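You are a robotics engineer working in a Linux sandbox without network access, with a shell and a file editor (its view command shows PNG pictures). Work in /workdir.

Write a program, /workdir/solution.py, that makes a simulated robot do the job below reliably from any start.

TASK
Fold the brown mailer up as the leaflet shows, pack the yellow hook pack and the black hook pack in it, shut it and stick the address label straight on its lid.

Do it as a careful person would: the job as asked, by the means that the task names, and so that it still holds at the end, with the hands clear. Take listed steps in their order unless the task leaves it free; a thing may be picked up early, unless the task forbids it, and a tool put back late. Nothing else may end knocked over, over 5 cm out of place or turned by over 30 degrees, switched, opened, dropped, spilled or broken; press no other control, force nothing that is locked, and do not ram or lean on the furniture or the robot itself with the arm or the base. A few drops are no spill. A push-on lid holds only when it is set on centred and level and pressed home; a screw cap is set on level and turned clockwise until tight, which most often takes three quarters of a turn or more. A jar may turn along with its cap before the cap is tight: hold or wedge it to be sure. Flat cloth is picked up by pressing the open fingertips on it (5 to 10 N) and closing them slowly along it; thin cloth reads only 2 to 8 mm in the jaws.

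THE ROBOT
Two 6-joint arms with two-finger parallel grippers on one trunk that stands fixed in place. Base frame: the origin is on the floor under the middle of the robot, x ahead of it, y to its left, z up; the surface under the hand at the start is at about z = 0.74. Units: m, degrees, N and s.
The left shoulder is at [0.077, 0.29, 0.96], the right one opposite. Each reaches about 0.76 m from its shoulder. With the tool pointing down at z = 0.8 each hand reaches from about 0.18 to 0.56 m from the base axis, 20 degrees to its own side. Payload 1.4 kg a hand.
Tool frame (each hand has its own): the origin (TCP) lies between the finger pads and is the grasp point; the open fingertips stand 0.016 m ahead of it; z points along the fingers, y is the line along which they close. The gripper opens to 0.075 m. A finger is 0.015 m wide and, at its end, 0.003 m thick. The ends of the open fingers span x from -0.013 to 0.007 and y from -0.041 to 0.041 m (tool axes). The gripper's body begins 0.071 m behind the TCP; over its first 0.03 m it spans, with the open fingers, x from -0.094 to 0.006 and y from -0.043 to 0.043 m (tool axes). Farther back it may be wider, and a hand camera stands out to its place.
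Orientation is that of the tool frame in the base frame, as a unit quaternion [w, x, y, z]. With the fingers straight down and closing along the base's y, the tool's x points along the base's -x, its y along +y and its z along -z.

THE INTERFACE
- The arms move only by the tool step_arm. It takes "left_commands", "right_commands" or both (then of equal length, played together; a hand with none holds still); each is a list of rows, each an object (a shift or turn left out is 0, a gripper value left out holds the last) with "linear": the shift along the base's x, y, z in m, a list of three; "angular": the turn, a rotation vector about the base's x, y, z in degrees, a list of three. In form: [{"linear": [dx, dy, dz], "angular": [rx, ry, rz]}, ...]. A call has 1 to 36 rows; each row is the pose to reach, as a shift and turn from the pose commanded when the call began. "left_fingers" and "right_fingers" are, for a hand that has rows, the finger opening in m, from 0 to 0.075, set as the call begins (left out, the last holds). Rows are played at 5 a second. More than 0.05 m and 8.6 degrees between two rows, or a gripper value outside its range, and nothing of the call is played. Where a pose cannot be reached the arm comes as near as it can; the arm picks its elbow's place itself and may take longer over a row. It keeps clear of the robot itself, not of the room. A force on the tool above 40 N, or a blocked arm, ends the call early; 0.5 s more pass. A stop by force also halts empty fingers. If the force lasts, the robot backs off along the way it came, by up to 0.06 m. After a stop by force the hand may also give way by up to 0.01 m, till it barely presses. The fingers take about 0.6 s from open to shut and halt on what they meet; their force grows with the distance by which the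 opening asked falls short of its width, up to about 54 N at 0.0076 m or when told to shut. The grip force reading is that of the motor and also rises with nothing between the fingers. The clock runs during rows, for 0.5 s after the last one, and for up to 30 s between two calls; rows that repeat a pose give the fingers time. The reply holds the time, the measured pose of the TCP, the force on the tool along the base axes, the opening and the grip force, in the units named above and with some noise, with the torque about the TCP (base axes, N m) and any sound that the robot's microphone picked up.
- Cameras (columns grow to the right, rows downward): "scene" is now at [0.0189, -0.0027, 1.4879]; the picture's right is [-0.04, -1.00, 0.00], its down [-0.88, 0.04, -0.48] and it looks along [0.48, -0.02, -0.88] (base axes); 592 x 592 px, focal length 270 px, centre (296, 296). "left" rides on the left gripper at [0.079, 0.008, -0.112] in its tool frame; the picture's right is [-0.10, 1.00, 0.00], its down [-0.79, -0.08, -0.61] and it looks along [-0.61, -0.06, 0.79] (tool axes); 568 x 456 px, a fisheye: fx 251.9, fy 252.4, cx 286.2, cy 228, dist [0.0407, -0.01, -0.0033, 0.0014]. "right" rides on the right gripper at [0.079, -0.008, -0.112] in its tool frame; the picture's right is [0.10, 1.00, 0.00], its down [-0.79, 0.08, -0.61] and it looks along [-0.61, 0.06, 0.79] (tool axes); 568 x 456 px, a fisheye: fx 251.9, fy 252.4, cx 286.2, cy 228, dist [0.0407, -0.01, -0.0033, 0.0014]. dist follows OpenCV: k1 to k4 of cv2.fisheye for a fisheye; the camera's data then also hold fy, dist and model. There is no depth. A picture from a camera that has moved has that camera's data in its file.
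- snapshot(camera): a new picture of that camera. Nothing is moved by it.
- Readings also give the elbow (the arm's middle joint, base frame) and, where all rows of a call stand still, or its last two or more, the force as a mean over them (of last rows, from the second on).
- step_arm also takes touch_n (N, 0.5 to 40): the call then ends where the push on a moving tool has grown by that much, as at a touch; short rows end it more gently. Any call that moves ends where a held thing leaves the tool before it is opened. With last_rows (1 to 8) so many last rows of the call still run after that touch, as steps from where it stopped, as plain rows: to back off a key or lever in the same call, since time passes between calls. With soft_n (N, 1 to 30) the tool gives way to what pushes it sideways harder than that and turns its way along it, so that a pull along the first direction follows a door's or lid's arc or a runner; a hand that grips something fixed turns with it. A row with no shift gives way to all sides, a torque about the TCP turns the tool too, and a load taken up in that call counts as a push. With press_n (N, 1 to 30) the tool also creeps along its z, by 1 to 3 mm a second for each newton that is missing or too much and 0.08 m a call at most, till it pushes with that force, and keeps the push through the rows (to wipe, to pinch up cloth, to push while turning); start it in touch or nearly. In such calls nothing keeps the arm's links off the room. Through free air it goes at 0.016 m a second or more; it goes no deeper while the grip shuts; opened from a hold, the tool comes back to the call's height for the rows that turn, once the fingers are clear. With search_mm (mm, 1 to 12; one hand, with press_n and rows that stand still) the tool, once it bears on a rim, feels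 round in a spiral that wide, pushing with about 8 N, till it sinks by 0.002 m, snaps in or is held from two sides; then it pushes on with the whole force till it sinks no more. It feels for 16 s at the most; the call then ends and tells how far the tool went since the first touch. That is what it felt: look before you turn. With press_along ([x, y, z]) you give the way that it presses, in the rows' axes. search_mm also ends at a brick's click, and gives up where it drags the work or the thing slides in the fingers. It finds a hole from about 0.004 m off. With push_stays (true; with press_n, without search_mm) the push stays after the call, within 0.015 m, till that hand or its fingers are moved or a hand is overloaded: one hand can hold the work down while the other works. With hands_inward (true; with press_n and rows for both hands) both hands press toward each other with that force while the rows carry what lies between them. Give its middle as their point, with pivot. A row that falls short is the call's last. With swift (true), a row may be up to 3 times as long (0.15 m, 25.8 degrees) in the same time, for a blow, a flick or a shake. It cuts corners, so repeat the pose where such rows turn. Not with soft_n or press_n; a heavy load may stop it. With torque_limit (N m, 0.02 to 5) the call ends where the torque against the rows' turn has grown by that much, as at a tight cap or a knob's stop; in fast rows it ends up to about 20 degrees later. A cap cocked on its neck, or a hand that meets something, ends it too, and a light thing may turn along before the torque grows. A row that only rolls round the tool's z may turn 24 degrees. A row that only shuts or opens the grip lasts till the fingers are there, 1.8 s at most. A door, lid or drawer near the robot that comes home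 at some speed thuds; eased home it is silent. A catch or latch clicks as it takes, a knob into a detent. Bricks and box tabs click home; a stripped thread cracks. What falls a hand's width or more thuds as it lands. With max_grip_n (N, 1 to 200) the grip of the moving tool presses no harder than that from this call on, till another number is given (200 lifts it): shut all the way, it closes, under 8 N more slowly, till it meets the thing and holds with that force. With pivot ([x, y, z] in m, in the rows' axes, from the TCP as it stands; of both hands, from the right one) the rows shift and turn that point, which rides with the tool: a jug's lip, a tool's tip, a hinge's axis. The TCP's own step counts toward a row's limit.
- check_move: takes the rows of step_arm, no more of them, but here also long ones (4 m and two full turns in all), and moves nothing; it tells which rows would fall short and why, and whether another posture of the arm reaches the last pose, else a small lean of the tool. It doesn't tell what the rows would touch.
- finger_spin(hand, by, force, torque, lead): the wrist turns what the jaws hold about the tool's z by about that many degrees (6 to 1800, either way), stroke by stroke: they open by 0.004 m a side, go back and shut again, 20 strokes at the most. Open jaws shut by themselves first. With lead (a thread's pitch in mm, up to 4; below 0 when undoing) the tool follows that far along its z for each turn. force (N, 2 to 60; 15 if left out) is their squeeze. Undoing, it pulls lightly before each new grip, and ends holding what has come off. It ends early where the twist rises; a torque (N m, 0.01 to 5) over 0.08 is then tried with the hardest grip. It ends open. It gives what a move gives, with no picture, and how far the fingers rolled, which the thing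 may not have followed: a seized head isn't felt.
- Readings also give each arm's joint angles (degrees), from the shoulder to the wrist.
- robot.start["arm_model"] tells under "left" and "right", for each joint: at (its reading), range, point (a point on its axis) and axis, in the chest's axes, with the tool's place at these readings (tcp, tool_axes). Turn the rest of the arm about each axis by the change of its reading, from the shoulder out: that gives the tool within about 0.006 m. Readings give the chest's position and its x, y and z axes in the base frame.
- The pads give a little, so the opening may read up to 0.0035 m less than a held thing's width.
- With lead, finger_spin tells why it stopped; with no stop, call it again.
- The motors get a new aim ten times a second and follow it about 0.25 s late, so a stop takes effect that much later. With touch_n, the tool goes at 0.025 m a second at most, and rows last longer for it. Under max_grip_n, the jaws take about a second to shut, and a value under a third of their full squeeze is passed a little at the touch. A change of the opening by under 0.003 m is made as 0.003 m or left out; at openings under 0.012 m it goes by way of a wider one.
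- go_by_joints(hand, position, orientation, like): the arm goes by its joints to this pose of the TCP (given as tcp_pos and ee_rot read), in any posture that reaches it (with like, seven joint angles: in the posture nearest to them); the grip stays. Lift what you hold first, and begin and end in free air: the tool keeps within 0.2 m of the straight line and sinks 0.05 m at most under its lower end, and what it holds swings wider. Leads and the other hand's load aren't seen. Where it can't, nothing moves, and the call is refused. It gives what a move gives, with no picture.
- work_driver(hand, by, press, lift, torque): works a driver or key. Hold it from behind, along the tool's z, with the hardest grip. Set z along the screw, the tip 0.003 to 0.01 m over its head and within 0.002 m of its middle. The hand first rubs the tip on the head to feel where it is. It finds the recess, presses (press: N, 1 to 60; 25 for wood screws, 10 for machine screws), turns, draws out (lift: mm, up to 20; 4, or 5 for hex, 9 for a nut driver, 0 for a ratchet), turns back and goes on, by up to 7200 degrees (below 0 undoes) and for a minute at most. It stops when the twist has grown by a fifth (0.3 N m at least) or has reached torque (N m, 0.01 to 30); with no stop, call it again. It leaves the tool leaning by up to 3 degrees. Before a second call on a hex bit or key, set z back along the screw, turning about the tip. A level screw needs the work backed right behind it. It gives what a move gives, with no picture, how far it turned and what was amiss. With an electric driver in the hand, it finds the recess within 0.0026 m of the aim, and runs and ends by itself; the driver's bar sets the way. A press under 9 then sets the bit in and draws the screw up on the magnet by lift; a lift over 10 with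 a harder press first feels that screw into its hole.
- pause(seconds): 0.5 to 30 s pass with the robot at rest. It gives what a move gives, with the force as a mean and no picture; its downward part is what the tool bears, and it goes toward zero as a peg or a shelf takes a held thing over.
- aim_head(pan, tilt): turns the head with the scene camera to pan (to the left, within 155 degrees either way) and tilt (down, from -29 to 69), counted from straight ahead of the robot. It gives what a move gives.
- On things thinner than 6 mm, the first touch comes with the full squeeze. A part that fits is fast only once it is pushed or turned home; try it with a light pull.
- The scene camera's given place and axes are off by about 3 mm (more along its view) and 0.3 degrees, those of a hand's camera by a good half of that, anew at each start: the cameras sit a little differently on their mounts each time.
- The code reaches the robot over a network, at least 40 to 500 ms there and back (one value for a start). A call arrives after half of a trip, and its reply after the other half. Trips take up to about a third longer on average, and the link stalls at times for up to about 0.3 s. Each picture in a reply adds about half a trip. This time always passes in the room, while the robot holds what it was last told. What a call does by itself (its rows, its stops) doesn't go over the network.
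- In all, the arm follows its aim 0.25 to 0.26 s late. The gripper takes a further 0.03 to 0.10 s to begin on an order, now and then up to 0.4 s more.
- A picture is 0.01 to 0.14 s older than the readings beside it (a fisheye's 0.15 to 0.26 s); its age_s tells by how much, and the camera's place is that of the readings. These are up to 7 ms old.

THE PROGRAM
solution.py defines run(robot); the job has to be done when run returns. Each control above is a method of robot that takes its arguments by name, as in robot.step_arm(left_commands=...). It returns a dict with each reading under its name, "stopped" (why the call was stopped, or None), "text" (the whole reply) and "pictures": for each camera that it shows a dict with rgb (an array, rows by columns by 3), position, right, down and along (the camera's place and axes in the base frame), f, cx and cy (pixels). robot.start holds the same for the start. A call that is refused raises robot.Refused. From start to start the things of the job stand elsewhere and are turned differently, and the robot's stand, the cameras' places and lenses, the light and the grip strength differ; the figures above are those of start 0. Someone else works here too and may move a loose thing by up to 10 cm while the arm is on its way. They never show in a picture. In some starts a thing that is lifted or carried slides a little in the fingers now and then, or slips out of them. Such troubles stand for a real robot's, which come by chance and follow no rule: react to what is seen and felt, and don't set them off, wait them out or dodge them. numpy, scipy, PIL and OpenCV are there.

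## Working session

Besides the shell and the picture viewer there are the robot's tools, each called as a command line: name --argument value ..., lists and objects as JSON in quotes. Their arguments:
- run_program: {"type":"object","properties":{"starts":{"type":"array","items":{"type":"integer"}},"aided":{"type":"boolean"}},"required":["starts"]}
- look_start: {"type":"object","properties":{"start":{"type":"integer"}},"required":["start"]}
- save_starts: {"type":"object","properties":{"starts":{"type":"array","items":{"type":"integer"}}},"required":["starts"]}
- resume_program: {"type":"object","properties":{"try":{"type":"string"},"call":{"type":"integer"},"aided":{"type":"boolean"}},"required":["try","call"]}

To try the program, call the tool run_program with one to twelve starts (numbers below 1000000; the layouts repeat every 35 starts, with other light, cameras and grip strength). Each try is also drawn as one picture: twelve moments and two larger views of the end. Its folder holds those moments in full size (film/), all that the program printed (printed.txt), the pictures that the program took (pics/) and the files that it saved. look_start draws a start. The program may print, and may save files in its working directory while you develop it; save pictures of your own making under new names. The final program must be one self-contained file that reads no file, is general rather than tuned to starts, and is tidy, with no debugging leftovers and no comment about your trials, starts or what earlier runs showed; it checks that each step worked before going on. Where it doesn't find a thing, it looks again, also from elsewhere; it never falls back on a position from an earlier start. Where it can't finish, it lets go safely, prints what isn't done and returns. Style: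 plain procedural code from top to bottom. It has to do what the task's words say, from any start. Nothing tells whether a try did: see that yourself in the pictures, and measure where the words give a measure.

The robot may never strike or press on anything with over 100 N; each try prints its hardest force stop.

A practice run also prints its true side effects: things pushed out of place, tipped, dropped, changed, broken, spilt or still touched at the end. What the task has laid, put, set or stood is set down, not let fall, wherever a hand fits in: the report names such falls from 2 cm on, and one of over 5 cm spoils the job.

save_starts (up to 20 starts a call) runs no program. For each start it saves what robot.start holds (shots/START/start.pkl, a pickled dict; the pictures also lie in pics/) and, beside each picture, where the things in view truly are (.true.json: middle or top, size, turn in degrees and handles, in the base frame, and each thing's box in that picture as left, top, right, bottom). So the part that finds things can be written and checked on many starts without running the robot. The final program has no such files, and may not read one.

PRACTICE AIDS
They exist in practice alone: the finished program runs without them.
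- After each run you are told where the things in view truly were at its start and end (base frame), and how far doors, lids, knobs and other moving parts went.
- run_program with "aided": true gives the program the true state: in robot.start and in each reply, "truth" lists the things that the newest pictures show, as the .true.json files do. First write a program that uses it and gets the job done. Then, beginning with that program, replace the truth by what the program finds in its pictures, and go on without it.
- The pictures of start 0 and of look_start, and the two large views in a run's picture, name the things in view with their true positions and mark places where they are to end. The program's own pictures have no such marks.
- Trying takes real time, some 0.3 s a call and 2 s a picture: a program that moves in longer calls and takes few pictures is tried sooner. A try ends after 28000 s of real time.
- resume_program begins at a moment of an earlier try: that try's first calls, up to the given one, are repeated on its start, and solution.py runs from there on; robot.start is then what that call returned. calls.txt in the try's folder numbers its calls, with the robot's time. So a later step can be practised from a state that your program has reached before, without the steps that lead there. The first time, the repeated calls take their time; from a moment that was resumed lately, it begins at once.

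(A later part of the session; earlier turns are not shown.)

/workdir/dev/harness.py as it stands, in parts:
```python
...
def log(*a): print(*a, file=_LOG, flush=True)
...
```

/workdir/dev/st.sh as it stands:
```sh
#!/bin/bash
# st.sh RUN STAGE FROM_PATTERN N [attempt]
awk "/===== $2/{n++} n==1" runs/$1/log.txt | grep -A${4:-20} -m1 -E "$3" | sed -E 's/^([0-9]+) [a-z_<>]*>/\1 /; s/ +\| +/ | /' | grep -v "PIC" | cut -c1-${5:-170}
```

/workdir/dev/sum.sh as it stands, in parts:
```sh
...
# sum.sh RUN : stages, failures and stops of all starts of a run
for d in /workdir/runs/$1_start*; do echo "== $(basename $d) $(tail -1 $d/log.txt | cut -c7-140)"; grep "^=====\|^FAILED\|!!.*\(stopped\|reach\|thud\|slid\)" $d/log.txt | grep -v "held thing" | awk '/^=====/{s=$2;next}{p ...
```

```bash
cd /workdir; dev/st.sh 110_start16 fold_side_left "." 110 230
```

```text
===== fold_side_left t=264 rfe=25 lbe=-6 rbe=-6 lw=12 rw=1
124 travel R(-86,-71,68)d(-2,-3,-2)F(-1,-2,3)w59.8 | box-5,+4,-0
125 pinch R(-70,-42,31)d(-0,-2,-3)F(-1,-3,3)w59.8 | B=82 box-5,+4,-0
126 grip R(-70,-42,31)d(4,2,1)F(-1,-2,1)w2.4 | F=64 B=78 box+3,+5,-0 t1
127 hold_front_wall R(-58,-42,33)d(5,3,2)F(-4,-1,5)w2.4 | F=86 box+1,+6,-0
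128 hold_front_wall L(-0,210,130)d(-2,0,-2)F(-4,1,-0)w0.0 R(-58,-42,35)d(5,5,3)F(0,2,1)w2.4 | F=83 B=74 box+1,+10,+2 t3
129 hold_front_wall R(-58,-42,33)d(2,3,1)F(-0,-1,8)w2.4 | F=87 box-4,+4,+2
   track 0.95 box-5,+2,+1 back 74/74 at [ 362.4 -101.4] -15
131 travel L(87,171,34)d(-1,0,-1)F(-3,-0,3)w0.0 | box-5,+2,+1
132 fold_back_ear L(89,129,25)d(3,5,-2)F(3,2,-2)w0.0 R(-60,-43,33)d(1,3,1)F(-1,-2,8)w2.4 | box-5,+2,-0
133 bend L(54,43,35)d(2,3,2)F(-0,-1,2)w0.0 R(-60,-43,33)d(3,3,1)F(-1,-0,9)w2.4 | B=61 lbe=160 box-5,+2,-0
134 fold_back_ear L(14,69,101)d(1,1,-1)F(-2,0,-5)w0.0 R(-60,-43,33)d(2,3,1)F(1,2,8)w2.4 | lbe=84 box-5,+2,-0
135 travel L(-74,121,36)d(-1,-0,0)F(1,-1,3)w0.0 | box-5,+1,-0
136 bend L(-44,48,45)d(-5,1,-3)F(4,-0,-2)w0.0 R(-60,-43,33)d(2,2,1)F(0,2,4)w2.4 | lfe=171 box-5,+1,-0
137 fold_front_ear L(-10,100,90)d(-0,0,-1)F(4,-1,-1)w0.0 R(-60,-43,33)d(3,2,1)F(-2,-2,7)w2.4 | lfe=91 box-5,+0,-0
138 travel L(113,150,64)d(4,0,1)F(2,0,1)w0.0 | box-5,+0,-0
139 push_lid L(49,58,81)d(12,9,-6)F(7,3,-1)w0.0 R(-60,-43,33)d(0,-0,1)F(-1,-1,8)w2.4 | F=92 B=92 lw=4 box-5,-3,-1 t5
140 leave_lid L(89,150,79)d(0,0,-2)F(-12,-3,2)w0.0 R(-60,-43,33)d(1,-1,1)F(-2,-1,7)w2.4 | F=87 B=82 box-5,-3,-1
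141 travel L(-30,235,27)d(-2,1,1)F(-0,-1,3)w0.0 | box-5,-3,-1
142 get_under_side R(-60,-50,41)d(0,-1,1)F(-0,1,2)w2.4 | ro=4 rt=4 box-3,-3,-1 t8
143 get_under_side L(-30,190,7)d(1,5,-2)F(1,3,2)w0.0 | box-2,-5,-1 t8
144 get_under_side R(-58,-43,34)d(5,-0,1)F(-2,-1,9)w2.4 | F=90 lo=10 lt=9 li=8 ro=1 rt=1 box-1,-3,-1
   track 0.83 box-3,+2,-0 at [ 363.6 -107.2] -16
146 raise_flat_side L(-20,148,90)d(-0,-0,-3)F(2,2,0)w0.0 R(-60,-39,34)d(4,0,0)F(-2,-2,10)w2.4 | lo=50 box-3,+2,-0
147 raise_flat_side L(-4,78,79)d(-2,4,-4)F(2,3,-0)w59.8 R(-60,-39,34)d(4,0,0)F(-1,-2,9)w2.4 | B=80 lbe=90 lo=90 lt=22 li=12 box-3,+2,-0
148 roll_side L(-8,70,56)d(-0,3,2)F(-3,2,1)w60.0 R(-60,-39,34)d(4,1,0)F(2,-1,11)w2.4 | lbe=92 lt=53 li=38 box-3,+2,-0
149 roll_side L(5,74,44)d(-5,-1,-0)F(-0,0,2)w46.1 R(-60,-39,34)d(4,1,1)F(2,0,10)w2.4 | lt=71 li=56 box-3,+2,-0
150 roll_side L(16,74,31)d(-4,1,-2)F(-4,2,4)w28.1 R(-60,-39,34)d(4,1,1)F(2,1,10)w2.4 | lbe=89 lt=68 li=89 box-3,+2,-0
151 roll_side L(36,78,24)d(-7,-1,-1)F(-6,5,8)w28.3 R(-60,-39,34)d(5,0,1)F(-2,0,10)w2.4 | li=94 box-2,+2,-1
152 roll_side L(36,85,24)d(-4,-2,0)F(-1,1,3)w9.8 R(-60,-39,34)d(7,1,2)F(1,-0,1)w2.4 | lt=64 li=115 box-0,+1,-1 !! stopped in row 2 (left hand): the held thing left the tool; the commanded pose is now the measured one
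153 roll_side L(36,85,24)d(-2,-1,1)F(-0,-2,0)w11.0 R(-60,-39,34)d(6,0,0)F(-1,-2,11)w2.4 | lt=62 box-0,+1,-1
154 grip L(36,85,24)d(-2,-1,1)F(-0,-1,1)w8.9 | li=117 box-0,+1,-1
155 lock_side L(36,85,17)d(1,-5,12)F(-4,-0,17)w8.9 R(-60,-39,34)d(6,0,0)F(0,-1,9)w2.4 | box-0,+1,-1
156 release R(-60,-39,34)d(4,-2,-1)F(2,0,2)w2.4 | box-0,+1,-1
157 grip R(-60,-39,34)d(0,-0,-1)F(1,-2,2)w30.5 | F=88 box-0,+1,-1
158 release R(-59,-73,83)d(-2,0,0)F(1,0,-2)w30.5 | F=82 box-0,+1,-1
159 travel R(-0,-210,130)d(-3,-0,-3)F(-3,1,-1)w30.5 | box-0,+1,-1
160 travel R(104,-150,71)d(-3,-1,-2)F(-3,2,2)w0.0 | box-0,+1,-1
161 push_lid L(36,85,17)d(1,-5,11)F(-6,4,15)w9.1 R(49,-58,81)d(12,-1,2)F(7,-1,-1)w0.0 | B=91 Lid=4 lt=65 li=114 lw=1 box-0,+1,-1
162 leave_lid L(36,85,17)d(1,-5,11)F(-4,-1,15)w9.1 R(89,-150,79)d(-2,1,-3)F(-2,1,1)w0.0 | box-0,+1,-1
163 travel R(-0,-210,130)d(-0,-1,1)F(3,-1,0)w0.0 | Lid=1 box-0,+1,-1
164 lock_side L(36,85,28)d(-2,-0,-3)F(-0,-1,-4)w9.1 | box-0,+2,-1
165 travel R(-59,-71,74)d(-4,-2,-2)F(1,-1,2)w40.1 | box-0,+2,-1
166 pinch R(-58,-42,33)d(-3,-2,-3)F(-2,-2,1)w40.1 | box-0,+2,-1
167 grip R(-58,-42,33)d(0,-2,-3)F(-1,-1,1)w2.4 | F=86 box+1,+3,-1
168 hold_front_wall R(-56,-42,33)d(2,-0,-2)F(-3,-2,1)w2.4 | F=89 box+0,+3,-1
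169 hold_front_wall R(-56,-42,33)d(4,1,-1)F(-0,1,6)w2.4 | box+0,+3,-0
170 lock_side L(36,85,17)d(1,-3,11)F(-4,1,17)w9.1 R(-56,-42,33)d(4,1,-1)F(-1,1,8)w2.4 | box+0,+3,-0
171 grip L(36,85,17)d(1,-6,11)F(-3,1,15)w14.4 | B=85 lt=71 li=103 box+0,+3,-0
172 grip L(36,85,17)d(1,-5,11)F(-4,2,16)w13.2 | box+0,+3,-0
173 release R(-56,-42,33)d(2,-1,-3)F(-2,-1,0)w2.4 | box+1,+3,-0
174 grip R(-56,-42,33)d(-1,-2,-3)F(-1,-0,-1)w30.2 | F=82 box+2,+3,-0
175 release R(-55,-76,83)d(-2,-2,-1)F(-1,2,-3)w30.2 | li=105 box+2,+3,-0
176 travel R(-0,-210,130)d(-1,-1,-2)F(-3,1,-1)w30.2 | box+2,+3,-0
177 travel R(104,-150,71)d(-4,-2,-2)F(-5,2,2)w0.0 | box+2,+3,-0
178 push_lid L(36,85,17)d(1,-6,11)F(-6,4,16)w12.7 R(49,-58,81)d(10,-2,3)F(5,-2,-0)w0.0 | B=91 Lid=5 box-1,+2,-2
179 leave_lid L(36,85,17)d(1,-6,11)F(-2,1,17)w12.5 R(89,-150,79)d(-1,-1,-1)F(-3,2,2)w0.0 | Lid=1 lw=4 box-1,+2,-2
180 travel R(-0,-210,130)d(0,-1,0)F(4,0,1)w0.0 | B=86 box-1,+2,-2
181 lock_side L(36,85,28)d(-4,-1,-4)F(4,-3,-4)w8.9 | B=84 li=111 box-1,+1,-1
182 travel R(-59,-71,74)d(-3,-1,-3)F(1,-1,2)w40.1 | box-1,+2,-1
183 pinch R(-58,-42,33)d(-3,-3,-3)F(-1,-3,2)w40.1 | box-1,+2,-1
184 grip R(-58,-42,33)d(-1,-2,-2)F(-0,-1,2)w2.4 | F=86 box-1,+2,-1
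185 hold_front_wall R(-56,-42,33)d(2,-1,-1)F(-3,-1,2)w2.4 | F=89 box-1,+3,-0
186 hold_front_wall R(-56,-42,33)d(3,1,-0)F(-1,0,8)w2.4 | box-1,+3,-0
187 lock_side L(36,85,17)d(-0,-3,10)F(-7,2,18)w8.9 R(-56,-42,33)d(3,1,-0)F(-0,-1,8)w2.4 | box-1,+3,-0
188 grip L(36,85,17)d(-0,-5,10)F(-6,1,18)w13.9 | li=104 box-1,+3,-0
189 grip L(36,85,17)d(-0,-4,10)F(-6,3,18)w12.5 | li=106 box-1,+3,-0
190 release R(-56,-42,33)d(1,-2,-2)F(-2,-1,0)w2.4 | box-1,+3,-0
191 grip R(-56,-42,33)d(0,-2,-3)F(-1,-1,1)w30.5 | F=82 lt=69 box-1,+3,-0
192 release R(-55,-76,83)d(-2,-2,1)F(-0,1,-2)w30.5 | box-1,+3,-0
193 travel R(-0,-210,130)d(-3,-0,-2)F(-4,0,-1)w30.5 | box-1,+3,-0
194 travel R(104,-150,71)d(-2,-1,-2)F(-3,1,1)w0.0 | box-1,+3,-0
195 push_lid L(36,85,17)d(1,-6,10)F(-5,4,19)w12.0 R(49,-58,81)d(10,-2,1)F(5,-1,-2)w0.0 | B=91 Lid=4 box-2,+2,-2
196 leave_lid L(36,85,17)d(1,-6,10)F(-5,2,18)w11.8 R(89,-150,79)d(-1,-1,-1)F(-3,2,1)w0.0 | Lid=1 box-2,+2,-2
197 travel R(-0,-210,130)d(-0,-2,0)F(2,1,-1)w0.0 | B=87 box-1,+2,-2
198 lock_side L(36,85,28)d(-2,-1,-3)F(4,-2,-2)w8.6 | B=84 li=112 box-0,+1,-1
199 travel R(-59,-71,74)d(-4,-3,-2)F(0,-2,1)w40.1 | box-0,+1,-1
200 pinch R(-58,-42,33)d(-4,-5,-4)F(-1,-2,2)w40.1 | box-0,+1,-1
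201 grip R(-58,-42,33)d(0,-5,-3)F(-0,-1,1)w2.4 | F=86 box-0,+2,-1
202 hold_front_wall R(-56,-42,33)d(2,-3,-3)F(-2,-1,3)w2.4 | F=89 box+0,+3,-1
203 hold_front_wall R(-56,-42,33)d(3,-1,-1)F(-0,-2,9)w2.4 | box+0,+3,-0
204 lock_side L(36,85,17)d(1,-3,11)F(-3,2,18)w8.6 R(-56,-42,33)d(4,-1,-1)F(-1,0,8)w2.4 | box+0,+3,-0
205 grip L(36,85,17)d(1,-5,11)F(-4,2,17)w13.9 | li=104 box+0,+3,-0
206 grip L(36,85,17)d(1,-4,11)F(-4,1,20)w12.2 | li=106 box+0,+3,-0
207 lock_side L(36,85,24)d(-2,-0,0)F(0,0,2)w10.1 R(-56,-42,33)d(4,-1,-1)F(-1,-1,10)w2.4 | li=110 box+0,+3,-1
208 lock_side L(36,85,90)d(-1,-0,-1)F(0,0,-2)w35.0 R(-56,-42,33)d(4,-1,-1)F(-1,-1,10)w2.4 | B=82 lbe=84 lo=52 lt=39 li=70 box+0,+3,-0
209 release R(-56,-42,33)d(2,-3,-3)F(-4,-2,0)w2.4 | box+0,+3,-0
210 grip R(-56,-42,33)d(1,-2,-3)F(-3,-2,0)w30.5 | F=55 B=80 box+19,+6,+2 t1
211 release R(-55,-76,83)d(-0,-1,-1)F(0,3,-3)w30.2 | F=52 box+20,+6,+2
212 travel L(-0,210,130)d(-0,-1,-2)F(-7,0,-1)w35.0 R(-0,-210,130)d(-3,-2,-4)F(-4,1,-2)w30.2 | box+20,+6,+2
FAILED Failed('the tabs of the left side wall did not click home') lfe=90 rfe=25 lbe=84 lo=52 lt=39 li=69 rt=1 lw=3 rw=1
213 clear_hands L(-0,209,128)d(0,-0,-0)F(0,-1,-0)w35.0 | box+20,+6,+2
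214 grip L(-0,209,128)d(0,-0,-0)F(-2,1,-0)w55.0 | box+20,+6,+2
215 clear_hands L(-12,222,175)d(-0,-0,0)F(-0,-1,-2)w55.0 | box+20,+6,+2
216 clear_hands L(-12,222,175)d(-0,-0,0)F(0,-1,-1)w55.0 | box+20,+6,+2
217 travel L(-167,397,440)d(-2,-2,2)F(1,2,0)w55.0 | box+20,+6,+2
218 clear_hands R(-3,-212,126)d(-1,-1,-1)F(-0,-1,1)w30.2 | box+20,+6,+2
219 grip R(-3,-212,126)d(-1,-1,-1)F(0,1,-0)w50.4 | box+20,+6,+2
220 clear_hands R(-15,-225,173)d(-0,-2,-1)F(1,-0,-2)w50.4 | box+20,+6,+2
221 clear_hands R(-15,-225,173)d(-0,-2,-1)F(0,0,-2)w50.4 | box+20,+6,+2
222 travel R(9,-219,440)d(0,-1,-4)F(-0,-1,-1)w50.4 | box+20,+6,+2
223 travel L(-167,397,440)d(-3,-2,2)F(-0,-0,-3)w55.0 R(9,-219,440)d(0,-1,-4)F(1,-1,-1)w50.4 | box+20,+6,+2
   track 0.95 box-6,+3,+0 front 49/-999 back 80/-999 left outer 52/-999 left top 39/-999 left inner 68/-999 at [ 389. -111.] -14
225 travel R(-82,-71,70)d(-3,-2,-4)F(0,-1,3)w64.3 | box-6,+3,+0
226 pinch R(-70,-42,31)d(-1,-1,-3)F(-0,-3,3)w64.3 | box-6,+3,+0
227 grip R(-70,-42,31)d(9,8,6)F(1,-1,3)w2.4 | F=68 B=76 box+7,+10,+0 t2
228 hold_front_wall R(-58,-42,33)d(5,6,3)F(-4,0,6)w2.4 | F=86 box+2,+7,+1
229 hold_front_wall L(-0,210,130)d(-0,-1,-1)F(-3,1,-1)w55.0 R(-58,-42,35)d(8,2,3)F(3,-0,-1)w2.4 | F=84 box+7,+2,+1 t1
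```

```bash
cd /workdir; for s in 10 13 14 17 18 21 22 24 25 27 28; do echo "== $s"; awk '/===== fold_side_left/{n=1} /===== fold_side_right/{n=0} n==1' runs/110_start$s/log.txt | grep -E "lock_side|grip L|push_lid L\(36|roll_side L\(36,85|raise_flat_side L\(-4" | sed -E 's/^([0-9]+) [a-z_<>]*>/\1 /; s/ +\| +/ | /; s/ R\([^|]*\|/ |/; s/; the commanded.*//' | cut -c1-150 | head -8; done
```

```text
== 10
147 raise_flat_side L(-4,78,79)d(0,4,-3)F(-0,4,2)w60.1 | B=82 lbe=90 lo=90 lt=20 li=13 box+0,-0,-0
152 roll_side L(36,85,24)d(-3,1,-2)F(1,-2,-1)w11.8 | lt=69 li=108 box+1,-2,-1
153 grip L(36,85,24)d(-3,1,-2)F(1,-2,-0)w11.8 | box+1,-2,-1
154 lock_side L(36,85,17)d(-0,-2,8)F(-3,0,17)w9.0 | lt=75 li=106 box+1,-2,-1
155 release | box+1,-2,-1
157 release | box+1,-2,-1
160 push_lid L(36,85,17)d(1,-4,7)F(-4,4,15)w9.6 | B=91 lt=81 box-0,-3,-2
163 lock_side L(36,85,28)d(-3,1,-4)F(1,-2,-4)w9.3 | box-0,-2,-1 t1
== 13
152 raise_flat_side L(-4,78,79)d(0,4,-2)F(1,4,-2)w59.7 | lbe=90 lo=90 lt=21 li=13 box+2,-5,-1
157 roll_side L(36,85,24)d(-5,0,-3)F(0,-2,1)w11.7 | li=109 box+4,-5,-2
158 grip L(36,85,24)d(-5,1,-2)F(1,-2,3)w8.4 | li=112 box+4,-5,-2
159 lock_side L(36,85,17)d(-0,-1,9)F(-6,1,20)w9.0 | B=82 box+4,-5,-2
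160 release | box+4,-5,-2
162 release | box+4,-5,-2
165 push_lid L(36,85,17)d(1,0,8)F(-6,3,19)w9.6 | B=91 Lid=5 lt=79 li=102 rw=4 box+8,-2,+0 t2
168 lock_side L(36,85,28)d(-3,2,-4)F(2,-0,-4)w9.3 | box+5,-4,-1 t1
== 14
147 raise_flat_side L(-4,78,79)d(0,4,-1)F(3,4,-2)w60.2 | lbe=91 lo=90 lt=18 li=13 box+6,+3,-1
152 roll_side L(36,85,24)d(-4,-2,-2)F(-0,1,-0)w11.5 | lfe=90 lt=69 li=108 box+7,+4,-1 !! stopped in row 2 (left hand): the held thing left the tool
153 roll_side L(36,85,24)d(-4,-1,-2)F(-0,-2,-1)w10.7 | box+7,+4,-1
154 grip L(36,85,24)d(-4,-0,-2)F(-0,-1,-0)w9.0 | li=110 box+7,+4,-1
155 lock_side L(36,85,17)d(0,-3,7)F(-7,-0,23)w9.0 | box+7,+4,-1
156 release | box+7,+4,-1
158 release | Lid=1 box+7,+4,-1
161 push_lid L(36,85,17)d(0,-4,7)F(-7,4,21)w9.0 | B=91 Lid=4 lt=76 li=104 box+7,+3,-2
== 17
166 raise_flat_side L(-4,78,79)d(-0,4,-2)F(4,5,-2)w59.6 | lbe=91 lo=90 lt=23 li=13 box-0,-0,-1
171 roll_side L(36,85,24)d(-3,0,-1)F(-1,1,-3)w11.0 | lfe=90 lt=69 li=109 box+1,+0,-2
172 grip L(36,85,24)d(-3,1,-1)F(0,-1,-1)w9.0 | box+1,+0,-2
173 lock_side L(36,85,17)d(1,-2,8)F(-6,0,18)w9.0 | box+1,+0,-2
174 release | box+1,+0,-2
176 release | box+2,+0,-1
179 push_lid L(36,85,17)d(2,-5,8)F(-4,3,18)w9.2 | B=91 Lid=3 box-2,-1,-4
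182 lock_side L(36,85,28)d(-3,3,-3)F(-0,1,-2)w9.0 | box+1,+2,-1 t1
== 18
147 raise_flat_side L(-4,78,79)d(-0,4,-2)F(-1,3,2)w59.4 | lbe=91 lo=90 lt=16 li=13 box+1,-5,-0
152 roll_side L(36,85,24)d(-3,2,-2)F(-1,-1,1)w11.5 | lfe=90 lt=69 li=109 box+3,-4,-0 !! stopped in row 2 (left hand): the held thing left the tool
153 roll_side L(36,85,24)d(-3,2,-2)F(-1,-0,-1)w11.2 | box+4,-5,-0
154 grip L(36,85,24)d(-3,2,-2)F(1,-1,1)w8.6 | li=112 box+4,-5,-0
155 lock_side L(36,85,17)d(1,-1,8)F(-4,2,14)w8.6 | box+4,-5,-0
156 release | box+4,-5,-0
158 release | box+4,-5,-0
161 push_lid L(36,85,17)d(0,-2,8)F(-5,4,13)w8.6 | B=91 Lid=4 box+1,-6,-2
== 21
136 raise_flat_side L(-4,78,79)d(-1,5,-0)F(3,3,-2)w60.3 | lbe=91 lo=90 lt=18 li=13 box+5,-1,-0
141 roll_side L(36,85,24)d(-2,3,-1)F(-1,0,2)w12.4 | lt=69 li=107 box+8,-1,-0 !! stopped in row 2 (left hand): the held thing left the tool
142 roll_side L(36,85,24)d(-2,4,-1)F(-2,1,2)w14.5 | lfe=90 box+8,-1,-0 !! stopped in row 1 (left hand): the held thing left the tool
143 roll_side L(36,85,24)d(-2,3,-1)F(-1,0,1)w14.3 | box+8,-1,-0 !! stopped in row 1 (left hand): the held thing left the tool
144 roll_side L(36,85,24)d(-2,3,-1)F(-0,-0,-0)w11.3 | box+8,-1,-0
145 grip L(36,85,24)d(-1,4,-1)F(0,-1,-0)w9.2 | li=111 box+8,-1,-0
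146 lock_side L(36,85,17)d(2,0,9)F(-5,2,15)w9.2 | lt=76 li=104 box+8,-1,-0
147 release | box+8,-1,-0
== 22
147 raise_flat_side L(-4,78,79)d(-1,3,0)F(3,5,-2)w60.3 | B=82 lbe=91 lo=90 lt=16 li=13 box-1,+1,-1
152 roll_side L(36,85,24)d(-6,0,-4)F(-1,0,1)w10.6 | lfe=90 lt=69 li=109 box-1,-0,-1 !! stopped in row 2 (left hand): the held thing left the tool
153 roll_side L(36,85,24)d(-5,1,-4)F(-1,-1,-2)w10.6 | box-1,-0,-1
154 grip L(36,85,24)d(-6,1,-4)F(-1,-1,0)w8.8 | lt=75 li=105 box-1,-0,-1
155 lock_side L(36,85,17)d(-2,-1,5)F(-7,1,22)w8.8 | box-1,-0,-1
156 release | box-1,-0,-1
158 release | box-1,-0,-1
161 push_lid L(36,85,17)d(-2,-2,5)F(-8,4,21)w9.0 | B=91 Lid=8 lt=78 li=102 box-1,-0,-1
== 24
152 raise_flat_side L(-4,78,79)d(1,4,-3)F(2,4,-4)w59.4 | lbe=91 lo=90 lt=24 li=13 box-4,+1,-1
157 roll_side L(36,85,24)d(-5,2,-3)F(0,0,-1)w11.0 | lfe=90 lt=69 li=108 box-1,+2,-1 !! stopped in row 2 (left hand): the held thing left the tool
158 roll_side L(36,85,24)d(-4,3,-2)F(1,-1,-2)w11.0 | box-1,+2,-1
159 grip L(36,85,24)d(-4,4,-3)F(-0,-0,0)w9.3 | li=110 box-1,+2,-1
160 lock_side L(36,85,17)d(-0,1,7)F(-5,1,18)w9.3 | B=87 lt=80 li=100 box-1,+2,-1 !! heard: click, click
161 lock_side L(36,85,24)d(-5,3,-4)F(-1,0,-0)w9.3 | box-1,+2,-1
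162 lock_side L(36,85,90)d(1,1,1)F(-1,-1,-2)w35.4 | box-1,+2,-1
163 release | box-1,+3,-1
== 25
152 raise_flat_side L(-4,78,79)d(-0,4,-1)F(1,3,1)w60.3 | lbe=90 lo=90 lt=15 li=12 box-1,-2,-1
157 roll_side L(36,85,24)d(-2,-0,-2)F(1,-2,-2)w10.7 | li=110 box-1,-3,-1
158 grip L(36,85,24)d(-2,0,-2)F(1,-1,0)w8.7 | box-1,-3,-1
159 lock_side L(36,85,17)d(1,-3,8)F(-6,2,19)w8.7 | box-1,-3,-1
160 release | box-1,-3,-1
162 release | box-1,-3,-1
165 push_lid L(36,85,17)d(1,-4,8)F(-5,4,19)w8.7 | B=91 box-2,-3,-3
168 lock_side L(36,85,28)d(-3,3,-3)F(2,-0,1)w8.7 | box-2,+2,-2 t1
== 27
155 raise_flat_side L(-4,78,79)d(-0,5,-3)F(3,6,-2)w59.6 | B=80 lbe=91 lo=90 lt=23 li=13 box+3,-4,-0
160 roll_side L(36,85,24)d(-6,3,-5)F(0,-0,2)w10.0 | lfe=90 li=110 box+4,-5,-0
161 grip L(36,85,24)d(-5,3,-4)F(-0,0,0)w9.1 | B=82 lt=68 li=112 box+4,-4,-0
162 lock_side L(36,85,17)d(-1,0,7)F(-6,1,22)w9.1 | lt=70 li=110 box+4,-4,-0
163 release | box+4,-4,-0
165 release | Lid=1 box+4,-4,-0
168 push_lid L(36,85,17)d(-1,-2,6)F(-5,2,19)w9.6 | B=91 Lid=3 lt=81 li=99 box+2,-6,-2 !! heard: click, click
171 lock_side L(36,85,28)d(-5,2,-4)F(0,0,-2)w9.4 | box+3,-5,-1 t1
== 28
147 raise_flat_side L(-4,78,79)d(-1,2,-2)F(1,5,0)w60.5 | B=80 lbe=90 lo=90 lt=21 li=13 box-0,+4,+0
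152 roll_side L(36,85,24)d(-1,-2,-2)F(0,2,1)w12.5 | lt=61 li=115 box+3,+2,-1 !! stopped in row 2 (left hand): the held thing left the tool
153 roll_side L(36,85,24)d(-0,-0,-2)F(2,-4,-3)w10.9 | box+3,+2,-1
154 grip L(36,85,24)d(-1,0,-1)F(1,-2,0)w9.0 | li=118 box+2,+3,-1
155 lock_side L(36,85,17)d(3,-2,9)F(-4,3,18)w9.0 | lt=64 box+2,+3,-1
156 release | li=115 box+2,+3,-1
158 release | Lid=1 box+2,+3,-1
161 push_lid L(36,85,17)d(3,-5,8)F(-4,4,15)w9.4 | B=91 Lid=4 lt=70 li=110 box-1,+2,-3
```

```bash
cd /workdir; awk '/===== fold_side_left/{n=1} n==1' runs/110_start16/log.txt | sed -n '112,190p' | sed -E 's/^([0-9]+) [a-z_<>]*>/\1 /; s/ +\| +/ | /; s/; the commanded.*//' | grep -v "clear_hands\|travel\|release\|PIC" | cut -c1-180
```

```text
230 hold_front_wall R(-58,-42,33)d(6,5,4)F(-2,-2,15)w2.4 | box+2,+2,+1
   track 0.98 box-6,+2,+1 back 77/76 at [ 369.3 -110.3] -16
233 raise_curled_side L(-26,75,63)d(-1,1,-3)F(1,1,-1)w60.0 R(-65,-43,33)d(5,5,4)F(-3,-2,12)w2.4 | lbe=87 lo=81 box-6,+2,+1
234 roll_side L(-8,70,56)d(-3,0,-3)F(-0,0,-1)w60.0 R(-65,-43,33)d(5,5,4)F(1,-2,11)w2.4 | F=86 lbe=94 lo=76 box-6,+2,+1
235 roll_side L(5,74,44)d(-2,-9,13)F(0,-0,1)w44.4 R(-65,-43,33)d(8,7,6)F(-1,-1,0)w2.4 | B=85 lbe=130 lo=90 lt=29 li=81 box-4,+1,-0 !! stopped in row 4 (left hand): the held thing l
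236 roll_side L(5,74,44)d(0,-6,11)F(-1,1,5)w47.3 R(-65,-43,33)d(6,5,4)F(2,2,11)w2.4 | lt=32 li=78 box-4,+1,-0
237 roll_side L(16,74,31)d(20,-13,37)F(-0,1,1)w27.1 R(-65,-43,33)d(24,2,7)F(0,-1,-1)w2.4 | F=82 lfe=95 lt=28 li=82 box+17,-8,-4 !! stopped in row 4 (left hand): the held thing left
238 roll_side L(16,74,31)d(19,-13,33)F(-7,5,12)w27.1 R(-65,-43,33)d(20,-0,3)F(2,-1,8)w2.6 | lfe=103 box+17,-9,-4
239 roll_side L(36,78,24)d(20,-18,40)F(-7,1,12)w27.6 R(-65,-43,33)d(23,-1,3)F(-1,-2,11)w2.6 | box+20,-11,-4
240 roll_side L(36,85,24)d(28,-17,47)F(-1,-1,7)w12.0 R(-65,-43,33)d(24,-1,3)F(-0,-2,9)w2.6 | lfe=91 lbe=118 lt=31 box+22,-11,-5
241 grip L(36,85,24)d(30,-16,49)F(-0,-0,7)w0.5 | B=82 lbe=89 lt=46 li=72 box+22,-11,-5
FAILED Failed('the left side wall did not roll over') F=82 B=82 lfe=91 rfe=25 lbe=89 lo=89 lt=46 li=72 lw=3
243 grip L(66,69,73)d(-0,-1,1)F(2,-1,-0)w20.2 | li=80 box+20,-11,-4
248 grip R(-44,-43,37)d(-3,-3,-3)F(-1,-0,1)w22.6 | F=55 B=80 box+29,-7,-0 t3
   track 0.96 box-7,+2,+1 front 48/-999 back 80/-999 left outer 52/-999 left top 41/-999 left inner 61/-999 at [ 401.  -128.6] -17
255 pinch R(-70,-42,31)d(-6,-2,-3)F(-1,-2,1)w64.3 | box-7,+2,+1
256 grip R(-70,-42,31)d(4,6,4)F(1,-0,1)w2.4 | F=70 B=76 box+2,+7,+1 t1
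257 hold_front_wall R(-58,-42,33)d(1,4,3)F(-4,1,8)w2.4 | F=87 box-3,+5,+2
258 hold_front_wall L(-0,210,130)d(-6,-1,-6)F(-3,1,0)w20.2 R(-58,-42,35)d(3,2,1)F(2,-0,-1)w2.4 | box+2,+1,+1
259 hold_front_wall R(-58,-42,33)d(4,3,4)F(-3,-3,16)w2.4 | box+0,+1,+1
   track 0.98 box-7,+1,+1 back 77/76 at [ 364.2 -109. ] -16
262 raise_curled_side L(-26,75,63)d(-5,1,-7)F(1,2,-5)w60.2 R(-64,-42,33)d(3,4,4)F(-2,-5,16)w2.4 | lo=78 box-7,+1,+1
263 roll_side L(-8,70,56)d(-6,-1,-4)F(0,1,0)w60.2 R(-64,-42,33)d(4,4,4)F(-2,-2,18)w2.4 | lbe=93 lt=34 li=77 box-7,+1,+1
264 roll_side L(5,74,44)d(-15,-10,11)F(-0,1,-0)w44.4 R(-64,-42,33)d(6,6,6)F(-1,-0,1)w2.4 | B=81 lfe=95 lbe=120 lo=91 lt=23 li=87 box-5,+1,+0 !! stopped in row 4 (left hand): the he
265 roll_side L(5,74,44)d(-8,-10,10)F(-2,2,8)w44.4 R(-64,-42,33)d(8,3,4)F(1,3,14)w2.4 | lfe=116 lbe=122 lt=25 box-2,-2,-1
266 roll_side L(16,74,31)d(16,-15,37)F(-2,2,1)w24.7 R(-64,-42,33)d(26,0,6)F(-1,-2,0)w2.6 | F=84 lfe=97 lbe=92 lt=30 li=84 box+21,-14,-7 !! stopped in row 4 (left hand): the held th
267 roll_side L(16,74,31)d(6,-5,7)F(-0,-1,4)w27.8 R(-64,-42,33)d(19,0,4)F(0,-3,13)w2.6 | lfe=90 lbe=89 lo=89 lt=51 li=104 box+16,-8,-4
268 roll_side L(36,78,24)d(-6,-6,-3)F(-2,1,2)w27.8 R(-64,-42,33)d(17,1,3)F(-1,-2,11)w2.6 | li=110 box+13,-5,-2
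269 roll_side L(36,85,24)d(-5,-7,-3)F(-1,-2,-1)w11.5 R(-64,-42,33)d(17,1,3)F(-0,-2,13)w2.6 | lt=54 li=122 box+13,-5,-2
270 grip L(36,85,24)d(-5,-6,-3)F(-1,1,-2)w8.6 | lt=58 box+13,-5,-2
271 lock_side L(36,85,17)d(-1,-10,7)F(-6,1,15)w9.1 R(-64,-42,33)d(17,1,3)F(-0,-1,11)w2.6 | li=120 box+13,-5,-2
273 grip R(-64,-42,33)d(3,1,1)F(-0,-1,1)w29.5 | box+13,-5,-2
277 push_lid L(36,85,17)d(-1,-8,6)F(-5,3,17)w10.1 R(49,-58,81)d(22,-10,-2)F(8,-5,-2)w0.0 | F=82 B=91 Lid=6 li=118 lw=-4 rw=3 box+12,-3,-2 t3
278 leave_lid L(36,85,17)d(-1,-9,7)F(-2,-1,15)w9.6 R(89,-150,79)d(-6,-1,-3)F(-2,2,1)w0.0 | lw=1 box+11,-3,-3 t2
280 lock_side L(36,85,28)d(-6,-2,-8)F(1,0,-2)w8.4 | box+12,+1,-1
282 pinch R(-58,-42,33)d(-8,-3,-5)F(-1,-3,3)w40.1 | box+12,+1,-1
283 grip R(-58,-42,33)d(9,-1,-2)F(-0,-1,1)w2.4 | box+11,+1,-1
284 hold_front_wall R(-56,-42,33)d(12,0,-0)F(-3,-1,3)w2.4 | F=86 box+13,+3,-1 t1
285 hold_front_wall R(-56,-42,33)d(13,2,-0)F(1,1,5)w2.4 | box+13,+3,-1
286 lock_side L(36,85,17)d(-2,-4,6)F(-7,4,18)w8.4 R(-56,-42,33)d(13,2,-1)F(1,0,5)w2.4 | box+14,+3,-1
287 grip L(36,85,17)d(-2,-6,6)F(-4,-0,18)w14.4 | B=84 li=113 box+14,+3,-1
288 grip L(36,85,17)d(-2,-4,6)F(-5,2,18)w9.4 | li=118 box+14,+2,-1
290 grip R(-56,-42,33)d(-1,-2,-4)F(2,-1,1)w30.5 | box+14,+2,-1
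294 push_lid L(36,85,17)d(-2,-4,6)F(-8,5,17)w9.6 R(49,-58,81)d(18,-10,-4)F(5,-5,-2)w0.0 | F=82 B=91 Lid=6 lt=64 li=116 lw=-3 box+10,+1,-3 t1
295 leave_lid L(36,85,17)d(-2,-5,6)F(-3,1,15)w9.4 R(89,-150,79)d(-7,-1,-1)F(-3,2,2)w0.0 | lw=2 box+9,+1,-4 t1
297 lock_side L(36,85,28)d(-8,3,-8)F(2,-3,-2)w9.4 | box+6,+5,-4
299 pinch R(-58,-42,33)d(-9,-4,-6)F(-1,-3,1)w40.1 | box+5,+6,-4
300 grip R(-58,-42,33)d(5,-4,-4)F(1,-2,1)w2.4 | F=85 box+7,+6,-2
301 hold_front_wall R(-56,-42,33)d(8,-3,-3)F(-2,-2,3)w2.4 | F=88 box+9,+7,-2 t1
302 hold_front_wall R(-56,-42,33)d(8,-2,-3)F(-0,-3,6)w2.4 | box+9,+7,-2
303 lock_side L(36,85,17)d(-5,1,6)F(-4,2,18)w9.1 R(-56,-42,33)d(8,-2,-3)F(0,-1,6)w2.4 | box+9,+7,-2
304 grip L(36,85,17)d(-5,-1,5)F(-6,2,19)w14.4 | B=88 li=112 box+9,+7,-2
```

```bash
cd /workdir; cat > dev/lk.sh <<'EOF'
#!/bin/bash
# lk.sh RUN : how the tabs came to click
for d in /workdir/runs/$1_start*; do for side in left right; do
awk "/===== fold_side_$side/{n=1;next} /=====/{n=0} n==1" $d/log.txt | python3 -c "
import sys,re
out=[];on=False;H='${side:0:1}'.upper();t=i='?'
for l in sys.stdin:
    m=re.search(r' ${side:0:1}t=(\d+)',l); t=m.group(1) if m else t
    m=re.search(r' ${side:0:1}i=(\d+)',l); i=m.group(1) if m else i
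    m=re.search(H+r'\(36,-?85,(\d+)\)d\(([^)]*)\)F\(([^)]*)\)w([\d.]+)',l)
    if m and not 'leave_lid' in l and m.group(1) in ('17','24'):
        k=re.search(r'>(\w+) ',l); k=k.group(1)[:4] if k else l.split()[1][:4]
        if m.group(1)=='24' and k!='grip': 
            continue
        out.append(f'{k}:{t}/{i} w{m.group(4)} F{m.group(3).split(\",\")[2]}'+(' CLICK' if 'click' in l else ''))
    elif 'click' in l and 'heard' in l: out.append('CLICK@'+l.split()[1][-18:])
    if 'heard: click' in l: break
print('$(basename $d)'[4:],H,' | '.join(out[:9]))
"; done; done
EOF
chmod +x dev/lk.sh; dev/lk.sh 110; dev/lk.sh 106
```

```text
start10 L grip:69/108 w11.8 F-0 | lock:75/106 w9.0 F17 | CLICK@go>travel
start10 R grip:70/105 w12.4 F-1 | lock:70/105 w12.4 F13 | grip:70/105 w12.1 F14 | grip:70/105 w12.1 F14 | CLICK@lock_side>release
start13 L grip:67/112 w8.4 F3 | lock:67/112 w9.0 F20 | push:79/102 w9.6 F19 | CLICK@ack_wall>leave_lid
start13 R grip:69/112 w8.7 F-0 | lock:69/112 w8.7 F16 | grip:69/106 w13.8 F18 | grip:80/100 w9.3 F17 CLICK
start14 L grip:69/110 w9.0 F-0 | lock:69/110 w9.0 F23 | push:76/104 w9.0 F21 | lock:76/104 w9.0 F21 | grip:87/93 w14.0 F18 CLICK
start14 R grip:69/107 w11.5 F0 | lock:69/107 w11.0 F14 | grip:69/107 w14.0 F14 | grip:78/102 w9.2 F12 | CLICK@lock_side>release
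start16 L grip:62/117 w8.9 F1 | lock:62/117 w8.9 F17 | push:65/114 w9.1 F15 | lock:65/114 w9.1 F17 | grip:71/103 w14.4 F15 | grip:71/103 w13.2 F16 | push:71/105 w12.7 F16 | lock:71/111 w8.9 F18 | grip:71/104 w13.9 F18
start16 R 
start17 L grip:69/109 w9.0 F-1 | lock:69/109 w9.0 F18 | push:69/109 w9.2 F18 | lock:71/109 w9.0 F18 | grip:83/96 w13.9 F18 CLICK
start17 R grip:70/105 w12.5 F0 | lock:70/105 w12.3 F12 | grip:70/105 w12.3 F11 | grip:70/105 w12.3 F12 | CLICK@go>travel
start18 L grip:69/112 w8.6 F1 | lock:69/112 w8.6 F14 | push:69/112 w8.6 F13 | lock:69/112 w8.6 F13 | grip:69/107 w13.7 F14 | grip:69/110 w9.7 F14 | push:74/106 w9.4 F12 | lock:74/106 w9.4 F11 | grip:80/99 w14.0 F10
start18 R grip:70/106 w11.2 F0 | lock:70/106 w11.2 F15 | grip:70/106 w14.0 F15 | grip:70/108 w10.4 F15 | push:70/108 w10.1 F16 | lock:80/100 w9.4 F19 CLICK
start21 L grip:69/111 w9.2 F-0 | lock:76/104 w9.2 F15 | push:82/99 w9.7 F17 CLICK
start21 R grip:29/14 w0.0 F-0 | grip:30/1 w0.0 F-0 | grip:58/0 w26.2 F24 | grip:58/0 w27.8 F22
start22 L grip:75/105 w8.8 F0 | lock:75/105 w8.8 F22 | push:78/102 w9.0 F21 | lock:78/102 w9.0 F25 CLICK
start22 R grip:71/102 w14.3 F1 | grip:71/90 w26.4 F-0 | lock:71/100 w15.0 F16 | grip:71/100 w15.0 F15 | grip:71/100 w14.7 F15 | push:71/102 w14.5 F14 | lock:71/111 w9.0 F14 | grip:71/111 w14.3 F15 | grip:80/100 w9.2 F14 CLICK
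start24 L grip:69/110 w9.3 F0 | lock:80/100 w9.3 F18 CLICK
start24 R grip:70/110 w9.0 F0 | lock:81/99 w9.3 F16 CLICK
start25 L grip:69/110 w8.7 F0 | lock:69/110 w8.7 F19 | push:69/110 w8.7 F19 | lock:69/110 w8.7 F18 | grip:69/104 w13.9 F19 | grip:69/104 w12.8 F19 | push:69/106 w12.5 F18 | lock:77/103 w9.3 F20 | grip:84/97 w14.5 F17 CLICK
start25 R grip:69/108 w11.0 F-1 | lock:69/108 w11.0 F14 | grip:69/108 w13.9 F15 | grip:80/100 w9.3 F12 CLICK
start27 L grip:68/112 w9.1 F0 | lock:70/110 w9.1 F22 | push:81/99 w9.6 F19 CLICK
start27 R grip:84/82 w17.8 F0 | grip:84/76 w25.9 F1 | grip:60/117 w8.4 F0 | lock:60/117 w8.4 F12 | grip:67/107 w14.5 F12 | grip:71/110 w9.0 F11 | push:71/110 w8.9 F11 | lock:71/110 w8.6 F14 | grip:71/110 w13.5 F12
start28 L grip:61/118 w9.0 F0 | lock:64/118 w9.0 F18 | push:70/110 w9.4 F15 | lock:79/102 w9.4 F18 | grip:83/97 w14.4 F16 CLICK
start28 R grip:?/? w2.7 F0 | grip:69/110 w9.0 F-0 | lock:71/110 w9.0 F16 | grip:71/110 w14.0 F-1 | grip:70/109 w9.0 F-0 | lock:80/100 w9.4 F15 CLICK
start10 L grip:68/111 w9.0 F-1 | lock:71/109 w9.0 F22 | push:80/100 w9.6 F19 CLICK
start10 R grip:87/78 w18.0 F-1 | grip:80/70 w0.0 F-1 | grip:81/71 w0.0 F-1
start11 L grip:69/109 w8.9 F1 | lock:69/109 w8.9 F13 | push:69/109 w9.0 F13 | lock:69/109 w8.9 F14 | grip:69/109 w14.0 F14 | grip:69/109 w11.2 F15 | push:72/109 w9.4 F12 | lock:72/109 w9.1 F14 | grip:82/97 w14.2 F12 CLICK
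start11 R grip:79/100 w9.0 F-0 CLICK
start12 L grip:70/110 w9.0 F1 | lock:74/106 w9.0 F19 | CLICK@go>travel
start12 R grip:70/106 w12.2 F1 | lock:70/106 w12.4 F13 | grip:70/106 w14.1 F15 | grip:70/106 w12.0 F14 | push:70/108 w11.3 F13 | lock:80/100 w9.2 F14 CLICK
start15 L grip:57/121 w9.7 F-0 | lock:60/121 w9.4 F18 | push:63/119 w8.5 F15 | lock:63/119 w8.5 F20 | grip:70/105 w14.5 F18 | grip:70/110 w10.4 F20 | push:72/108 w9.2 F18 | lock:80/100 w9.2 F24 CLICK
start15 R grip:69/111 w9.2 F-1 | lock:80/100 w9.4 F15 CLICK
start20 L grip:69/112 w9.1 F0 | lock:69/109 w9.1 F17 | push:78/102 w9.6 F16 | CLICK@ack_wall>leave_lid
start20 R grip:71/103 w12.5 F0 | lock:75/105 w9.4 F14 | grip:88/92 w14.4 F13 CLICK
start23 L grip:66/116 w9.0 F-1 | lock:66/116 w9.0 F16 | push:70/110 w9.4 F15 | lock:74/106 w9.2 F17 | grip:81/98 w14.3 F16 CLICK
start23 R grip:70/107 w11.8 F-0 | lock:70/107 w11.8 F14 | grip:70/107 w14.8 F13 | grip:70/110 w10.1 F13 | push:70/110 w10.1 F12 | lock:80/100 w9.4 F14 CLICK
start26 L grip:69/111 w9.2 F-0 | lock:80/100 w9.2 F14 CLICK
start26 R grip:80/99 w9.2 F1 CLICK
start27 L grip:69/111 w8.9 F1 | lock:69/111 w8.9 F22 | push:77/104 w9.1 F19 | lock:80/102 w9.1 F21 CLICK
start27 R grip:86/79 w18.5 F0 | grip:60/117 w8.9 F-0 | lock:60/117 w8.9 F12 | grip:71/104 w13.8 F11 | grip:71/107 w12.0 F12 | push:75/105 w9.4 F10 | lock:75/105 w9.3 F11 | grip:80/99 w14.1 F11 | grip:80/99 w9.2 F12 CLICK
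start4 L grip:68/112 w8.6 F-1 | lock:68/112 w8.6 F21 | push:68/112 w8.6 F20 | lock:68/112 w8.6 F22 | grip:68/109 w13.8 F21 | grip:71/109 w9.0 F20 | push:76/105 w9.3 F18 | lock:76/105 w9.0 F23 | grip:91/90 w14.1 F21 CLICK
start4 R grip:71/110 w9.3 F-1 | lock:81/100 w9.3 F12 CLICK
start5 L grip:68/110 w10.4 F0 | lock:68/110 w8.6 F25 | push:68/110 w8.6 F23 | lock:68/110 w8.6 F27 | grip:68/110 w13.7 F24 | grip:70/110 w9.0 F24 | push:78/102 w9.4 F21 | CLICK@ack_wall>leave_lid
start5 R grip:69/106 w11.2 F0 | lock:69/108 w11.2 F13 | grip:69/108 w14.0 F14 | grip:80/100 w9.4 F13 CLICK
start6 L grip:66/113 w9.0 F0 | lock:66/113 w9.0 F22 | push:74/106 w9.4 F18 | lock:81/99 w9.4 F21 CLICK
start6 R grip:75/105 w8.6 F-1 | lock:75/105 w8.6 F14 | grip:92/88 w13.7 F-0 CLICK
start8 L grip:69/108 w11.2 F0 | lock:69/108 w11.2 F16 | push:69/108 w12.0 F14 | lock:80/100 w9.2 F16 CLICK
start8 R grip:71/109 w10.0 F1 | grip:71/109 w9.6 F0 | lock:83/97 w8.8 F12 CLICK
```

```bash
cd /workdir; cat dev/harness.py; cat dev/build.py; ls runs/110_start16 | grep -v "^st_\|^ck_"
```

```text
import pickle as _pk, base64 as _b64, zlib as _zl, traceback as _tb, time as _time
np.set_printoptions(precision=1, suppress=True, linewidth=200)
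_LOG = open('log.txt', 'w')
def log(*a): print(*a, file=_LOG, flush=True)
SHORT = {'front wall': 'F', 'back wall': 'B', 'lid': 'Lid', 'tuck flap': 'T', 'left front ear': 'lfe', 'right front ear': 'rfe', 'left back ear': 'lbe', 'right back ear': 'rbe',
         'left outer wall': 'lo', 'left wall top': 'lt', 'left inner wall': 'li', 'right outer wall': 'ro', 'right wall top': 'rt', 'right inner wall': 'ri', 'left lid wing': 'lw', 'right lid wing': 'rw'}
LONG={'F':'front','B':'back','Lid':'lid','T':'flap',**{a[0]+k:f'{a} {n}' for a in HANDS for k,n in dict(fe='front ear',be='back ear',o='outer',t='top',i='inner',w='wing').items()}}
def truth():
    d = {'packs': []}
    for t in S['robot'].last or []:
        if t['name'] == 'brown mailer': d['box'] = t
        elif t['name'][13:] in SHORT: d[SHORT[t['name'][13:]]] = t['now']
        elif t['name'] == 'address label': d['label'] = t
        elif t['name'] == 'hook pack': d['packs'].append(t)
    return d
def true_box():
    b = truth().get('box'); return b and on_table(b['centre'][0], b['centre'][1], b['yaw'] + 90)
def angles_text():
    d = truth(); return ' '.join(f"{k}={d[k]:.0f}" for k in SHORT.values() if k in d and abs(d[k]) > 0.6)
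def box_text():
    B = true_box()
    if B is None or 'box' not in S: return ''
    E = inv(S['box']) @ B
    return 'box%+.0f,%+.0f,%+.0f' % (E[0, 3] * 1000, E[1, 3] * 1000, yaw_of(E)) + (' t%s' % truth()['box']['tilt'] if truth()['box']['tilt'] else '')
def stack():
    skip = ('g', 'play', 'move', 'work', 'run', 'keep_trying', '<module>', 'stack', 'wrapped', '_run', '<listcomp>', '<lambda>', 'look')
    fr = [f for f in _tb.extract_stack() if f.filename == stack.__code__.co_filename and f.name not in skip]
    return '>'.join(f.name for f in fr[-2:])
class _Count:
    def __init__(s, r, n): s._r = r; s.n = n; s.start = r.start; s.Refused = r.Refused; s.last = r.start.get('truth'); s.t = 0; s.was = {}
    def __getattr__(s, k):
        f = getattr(s._r, k)
        def g(*a, **kw):
            out = f(*a, **kw); s.n += 1
            s.last = out.get('truth'); s.t = out.get('time', s.t)
            line = f'{s.n} {stack()}'
            if k == 'snapshot':
                line += ' PIC ' + kw['camera']; _pk.dump(_state(), open(f'st_{s.n:03d}.pkl', 'wb'))
            elif k == 'step_arm' and 'box' in S:
                old = S['reply']; S['reply'] = out
                for h in HANDS:
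                    if h + '_commands' in kw:
                        tip, aim = apply(inv(S['box']) @ tool(h), TIP) * 1000, apply(inv(S['box']) @ S['aim'][h], TIP) * 1000
                        F = S['box'][:3, :3].T @ out[h + '_ft_force']
                        line += ' %s(%.0f,%.0f,%.0f)' % (h[0].upper(), *aim) + 'd(%.0f,%.0f,%.0f)' % tuple(tip - aim) + 'F(%.0f,%.0f,%.0f)' % tuple(F) + 'w%.1f' % (out[h + '_gripper_width'] * 1000)
                S['reply'] = old
                d = truth(); ch = [f"{k}={d[k]:.0f}" for k in SHORT.values() if k in d and abs(d[k] - s.was.get(k, 0)) > 2]
                s.was.update({c.split('=')[0]: float(c.split('=')[1]) for c in ch})
                line += ' | ' + ' '.join(ch) + ' ' + box_text()
            extra = [l for l in out.get('text', '').split('\n') if any(w in l for w in ('stopped', 'reach', 'leant', 'sound', 'click', 'heard', 'clear', 'left the', 'thud', 'slid'))]
            if extra and k != 'check_move': line += ' !! ' + ' | '.join(extra)[:200]
            log(line)
            return out
        return g
def _state():
    d = {k: v for k, v in S.items() if k != 'robot'}
    d['reply'] = {k: v for k, v in d['reply'].items() if k != 'pictures'}
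    d['_truth'] = S['robot'].last
    return d
def checkpoint(name):
    _pk.dump((S['robot'].n, name, _state()), open(f"ck_{S['robot'].n:03d}_{name}.pkl", 'wb'))
_begin, _keep, _track = begin, keep_trying, track
_SKIP = []
def begin(robot):
    if _STATE:
        n, name, d = min(_pk.loads(_zl.decompress(_b64.b64decode(_STATE))), key=lambda c: abs(c[2]['reply']['time'] - robot.start['time']) + 1000 * np.abs(np.subtract(c[2]['reply']['left_tcp_pos'], robot.start['left_tcp_pos'])).sum()); S.update(d); S['robot'] = _Count(robot, n); _SKIP.append(name); S['robot'].last = d['_truth']
    else: _begin(_Count(robot, 0))
class _Stop(BaseException): pass
def keep_trying(step, *args):
    name = '_'.join((step.__name__,) + args)
    if _SKIP and name != (_FROM or _SKIP[0]): return
    _SKIP.clear()
    if name == _UNTIL: checkpoint(name); raise _Stop
    checkpoint(name); log('=====', name, 't=%.0f' % S['robot'].t, angles_text())
    def wrapped(*a):
        try: return step(*a)
        except Exception as e:
            log('FAILED', repr(e), angles_text()); print(f"[{S['robot'].n}] {name}", angles_text()); wrapped.n += 1
            if wrapped.n >= _TRIES or not isinstance(e, (Failed, S['robot'].Refused)): print(repr(e) if isinstance(e, Failed) else _tb.format_exc()[-700:]); look('scene'); raise _Stop
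            raise
    wrapped.n = 0
    return _keep(survey if step is survey else wrapped, *args)
def track(*names, **kw):
    out = _track(*names, **kw); d = truth()
    log('   track %.2f' % out, box_text(), *['%s %.0f/%.0f' % (n, S['angles'][n], d.get([k for k in LONG if LONG[k] == n][0], -999)) for n in names], 'at', S['box'][:2, 3] * 1000, '%.0f' % yaw_of(S['box']))
    return out
_run = run
def run(robot):
    try: _run(robot)
    except _Stop: pass
    log('===== end t=%.0f cpu=%.0f' % (S['robot'].t, _time.process_time()), angles_text()); print('calls', S['robot'].n, 't=%.0f' % S['robot'].t, angles_text())
import sys,glob,pickle,base64,zlib
# build.py [final] [ck=FILE] [until=STAGE] [tries=N] [x=dev/extra.py]
o=dict(a.split('=') if '=' in a else (a,1) for a in sys.argv[1:])
src=''.join(open(f).read() for f in sorted(glob.glob('/workdir/src/[a-y]_*.py')))
if 'final' not in o:
    st=''
    if 'ck' in o:
        raws=[]
        for g in o['ck'].split(','):
            f=sorted(glob.glob(g))[0]; raw=open(f,'rb').read()
            if '/st_' in f: raw=pickle.dumps((int(f[-7:-4]),o['from'],pickle.loads(raw)))
            raws.append(pickle.loads(raw)); print(f.split('/')[1],'resume at call',*raws[-1][:2])
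        st=base64.b64encode(zlib.compress(pickle.dumps(raws))).decode()
    src+=open('/workdir/dev/harness.py').read()+f"\n_STATE={st!r}\n_UNTIL={o.get('until')!r}\n_FROM={o.get('from')!r}\n_TRIES={int(o.get('tries',9))}\n"+(open(o['x']).read() if 'x' in o else '')
open('/workdir/solution.py','w').write(src); compile(src,'s','exec')
calls.txt
film
film.png
log.txt
pics
printed.txt
solution.py
```

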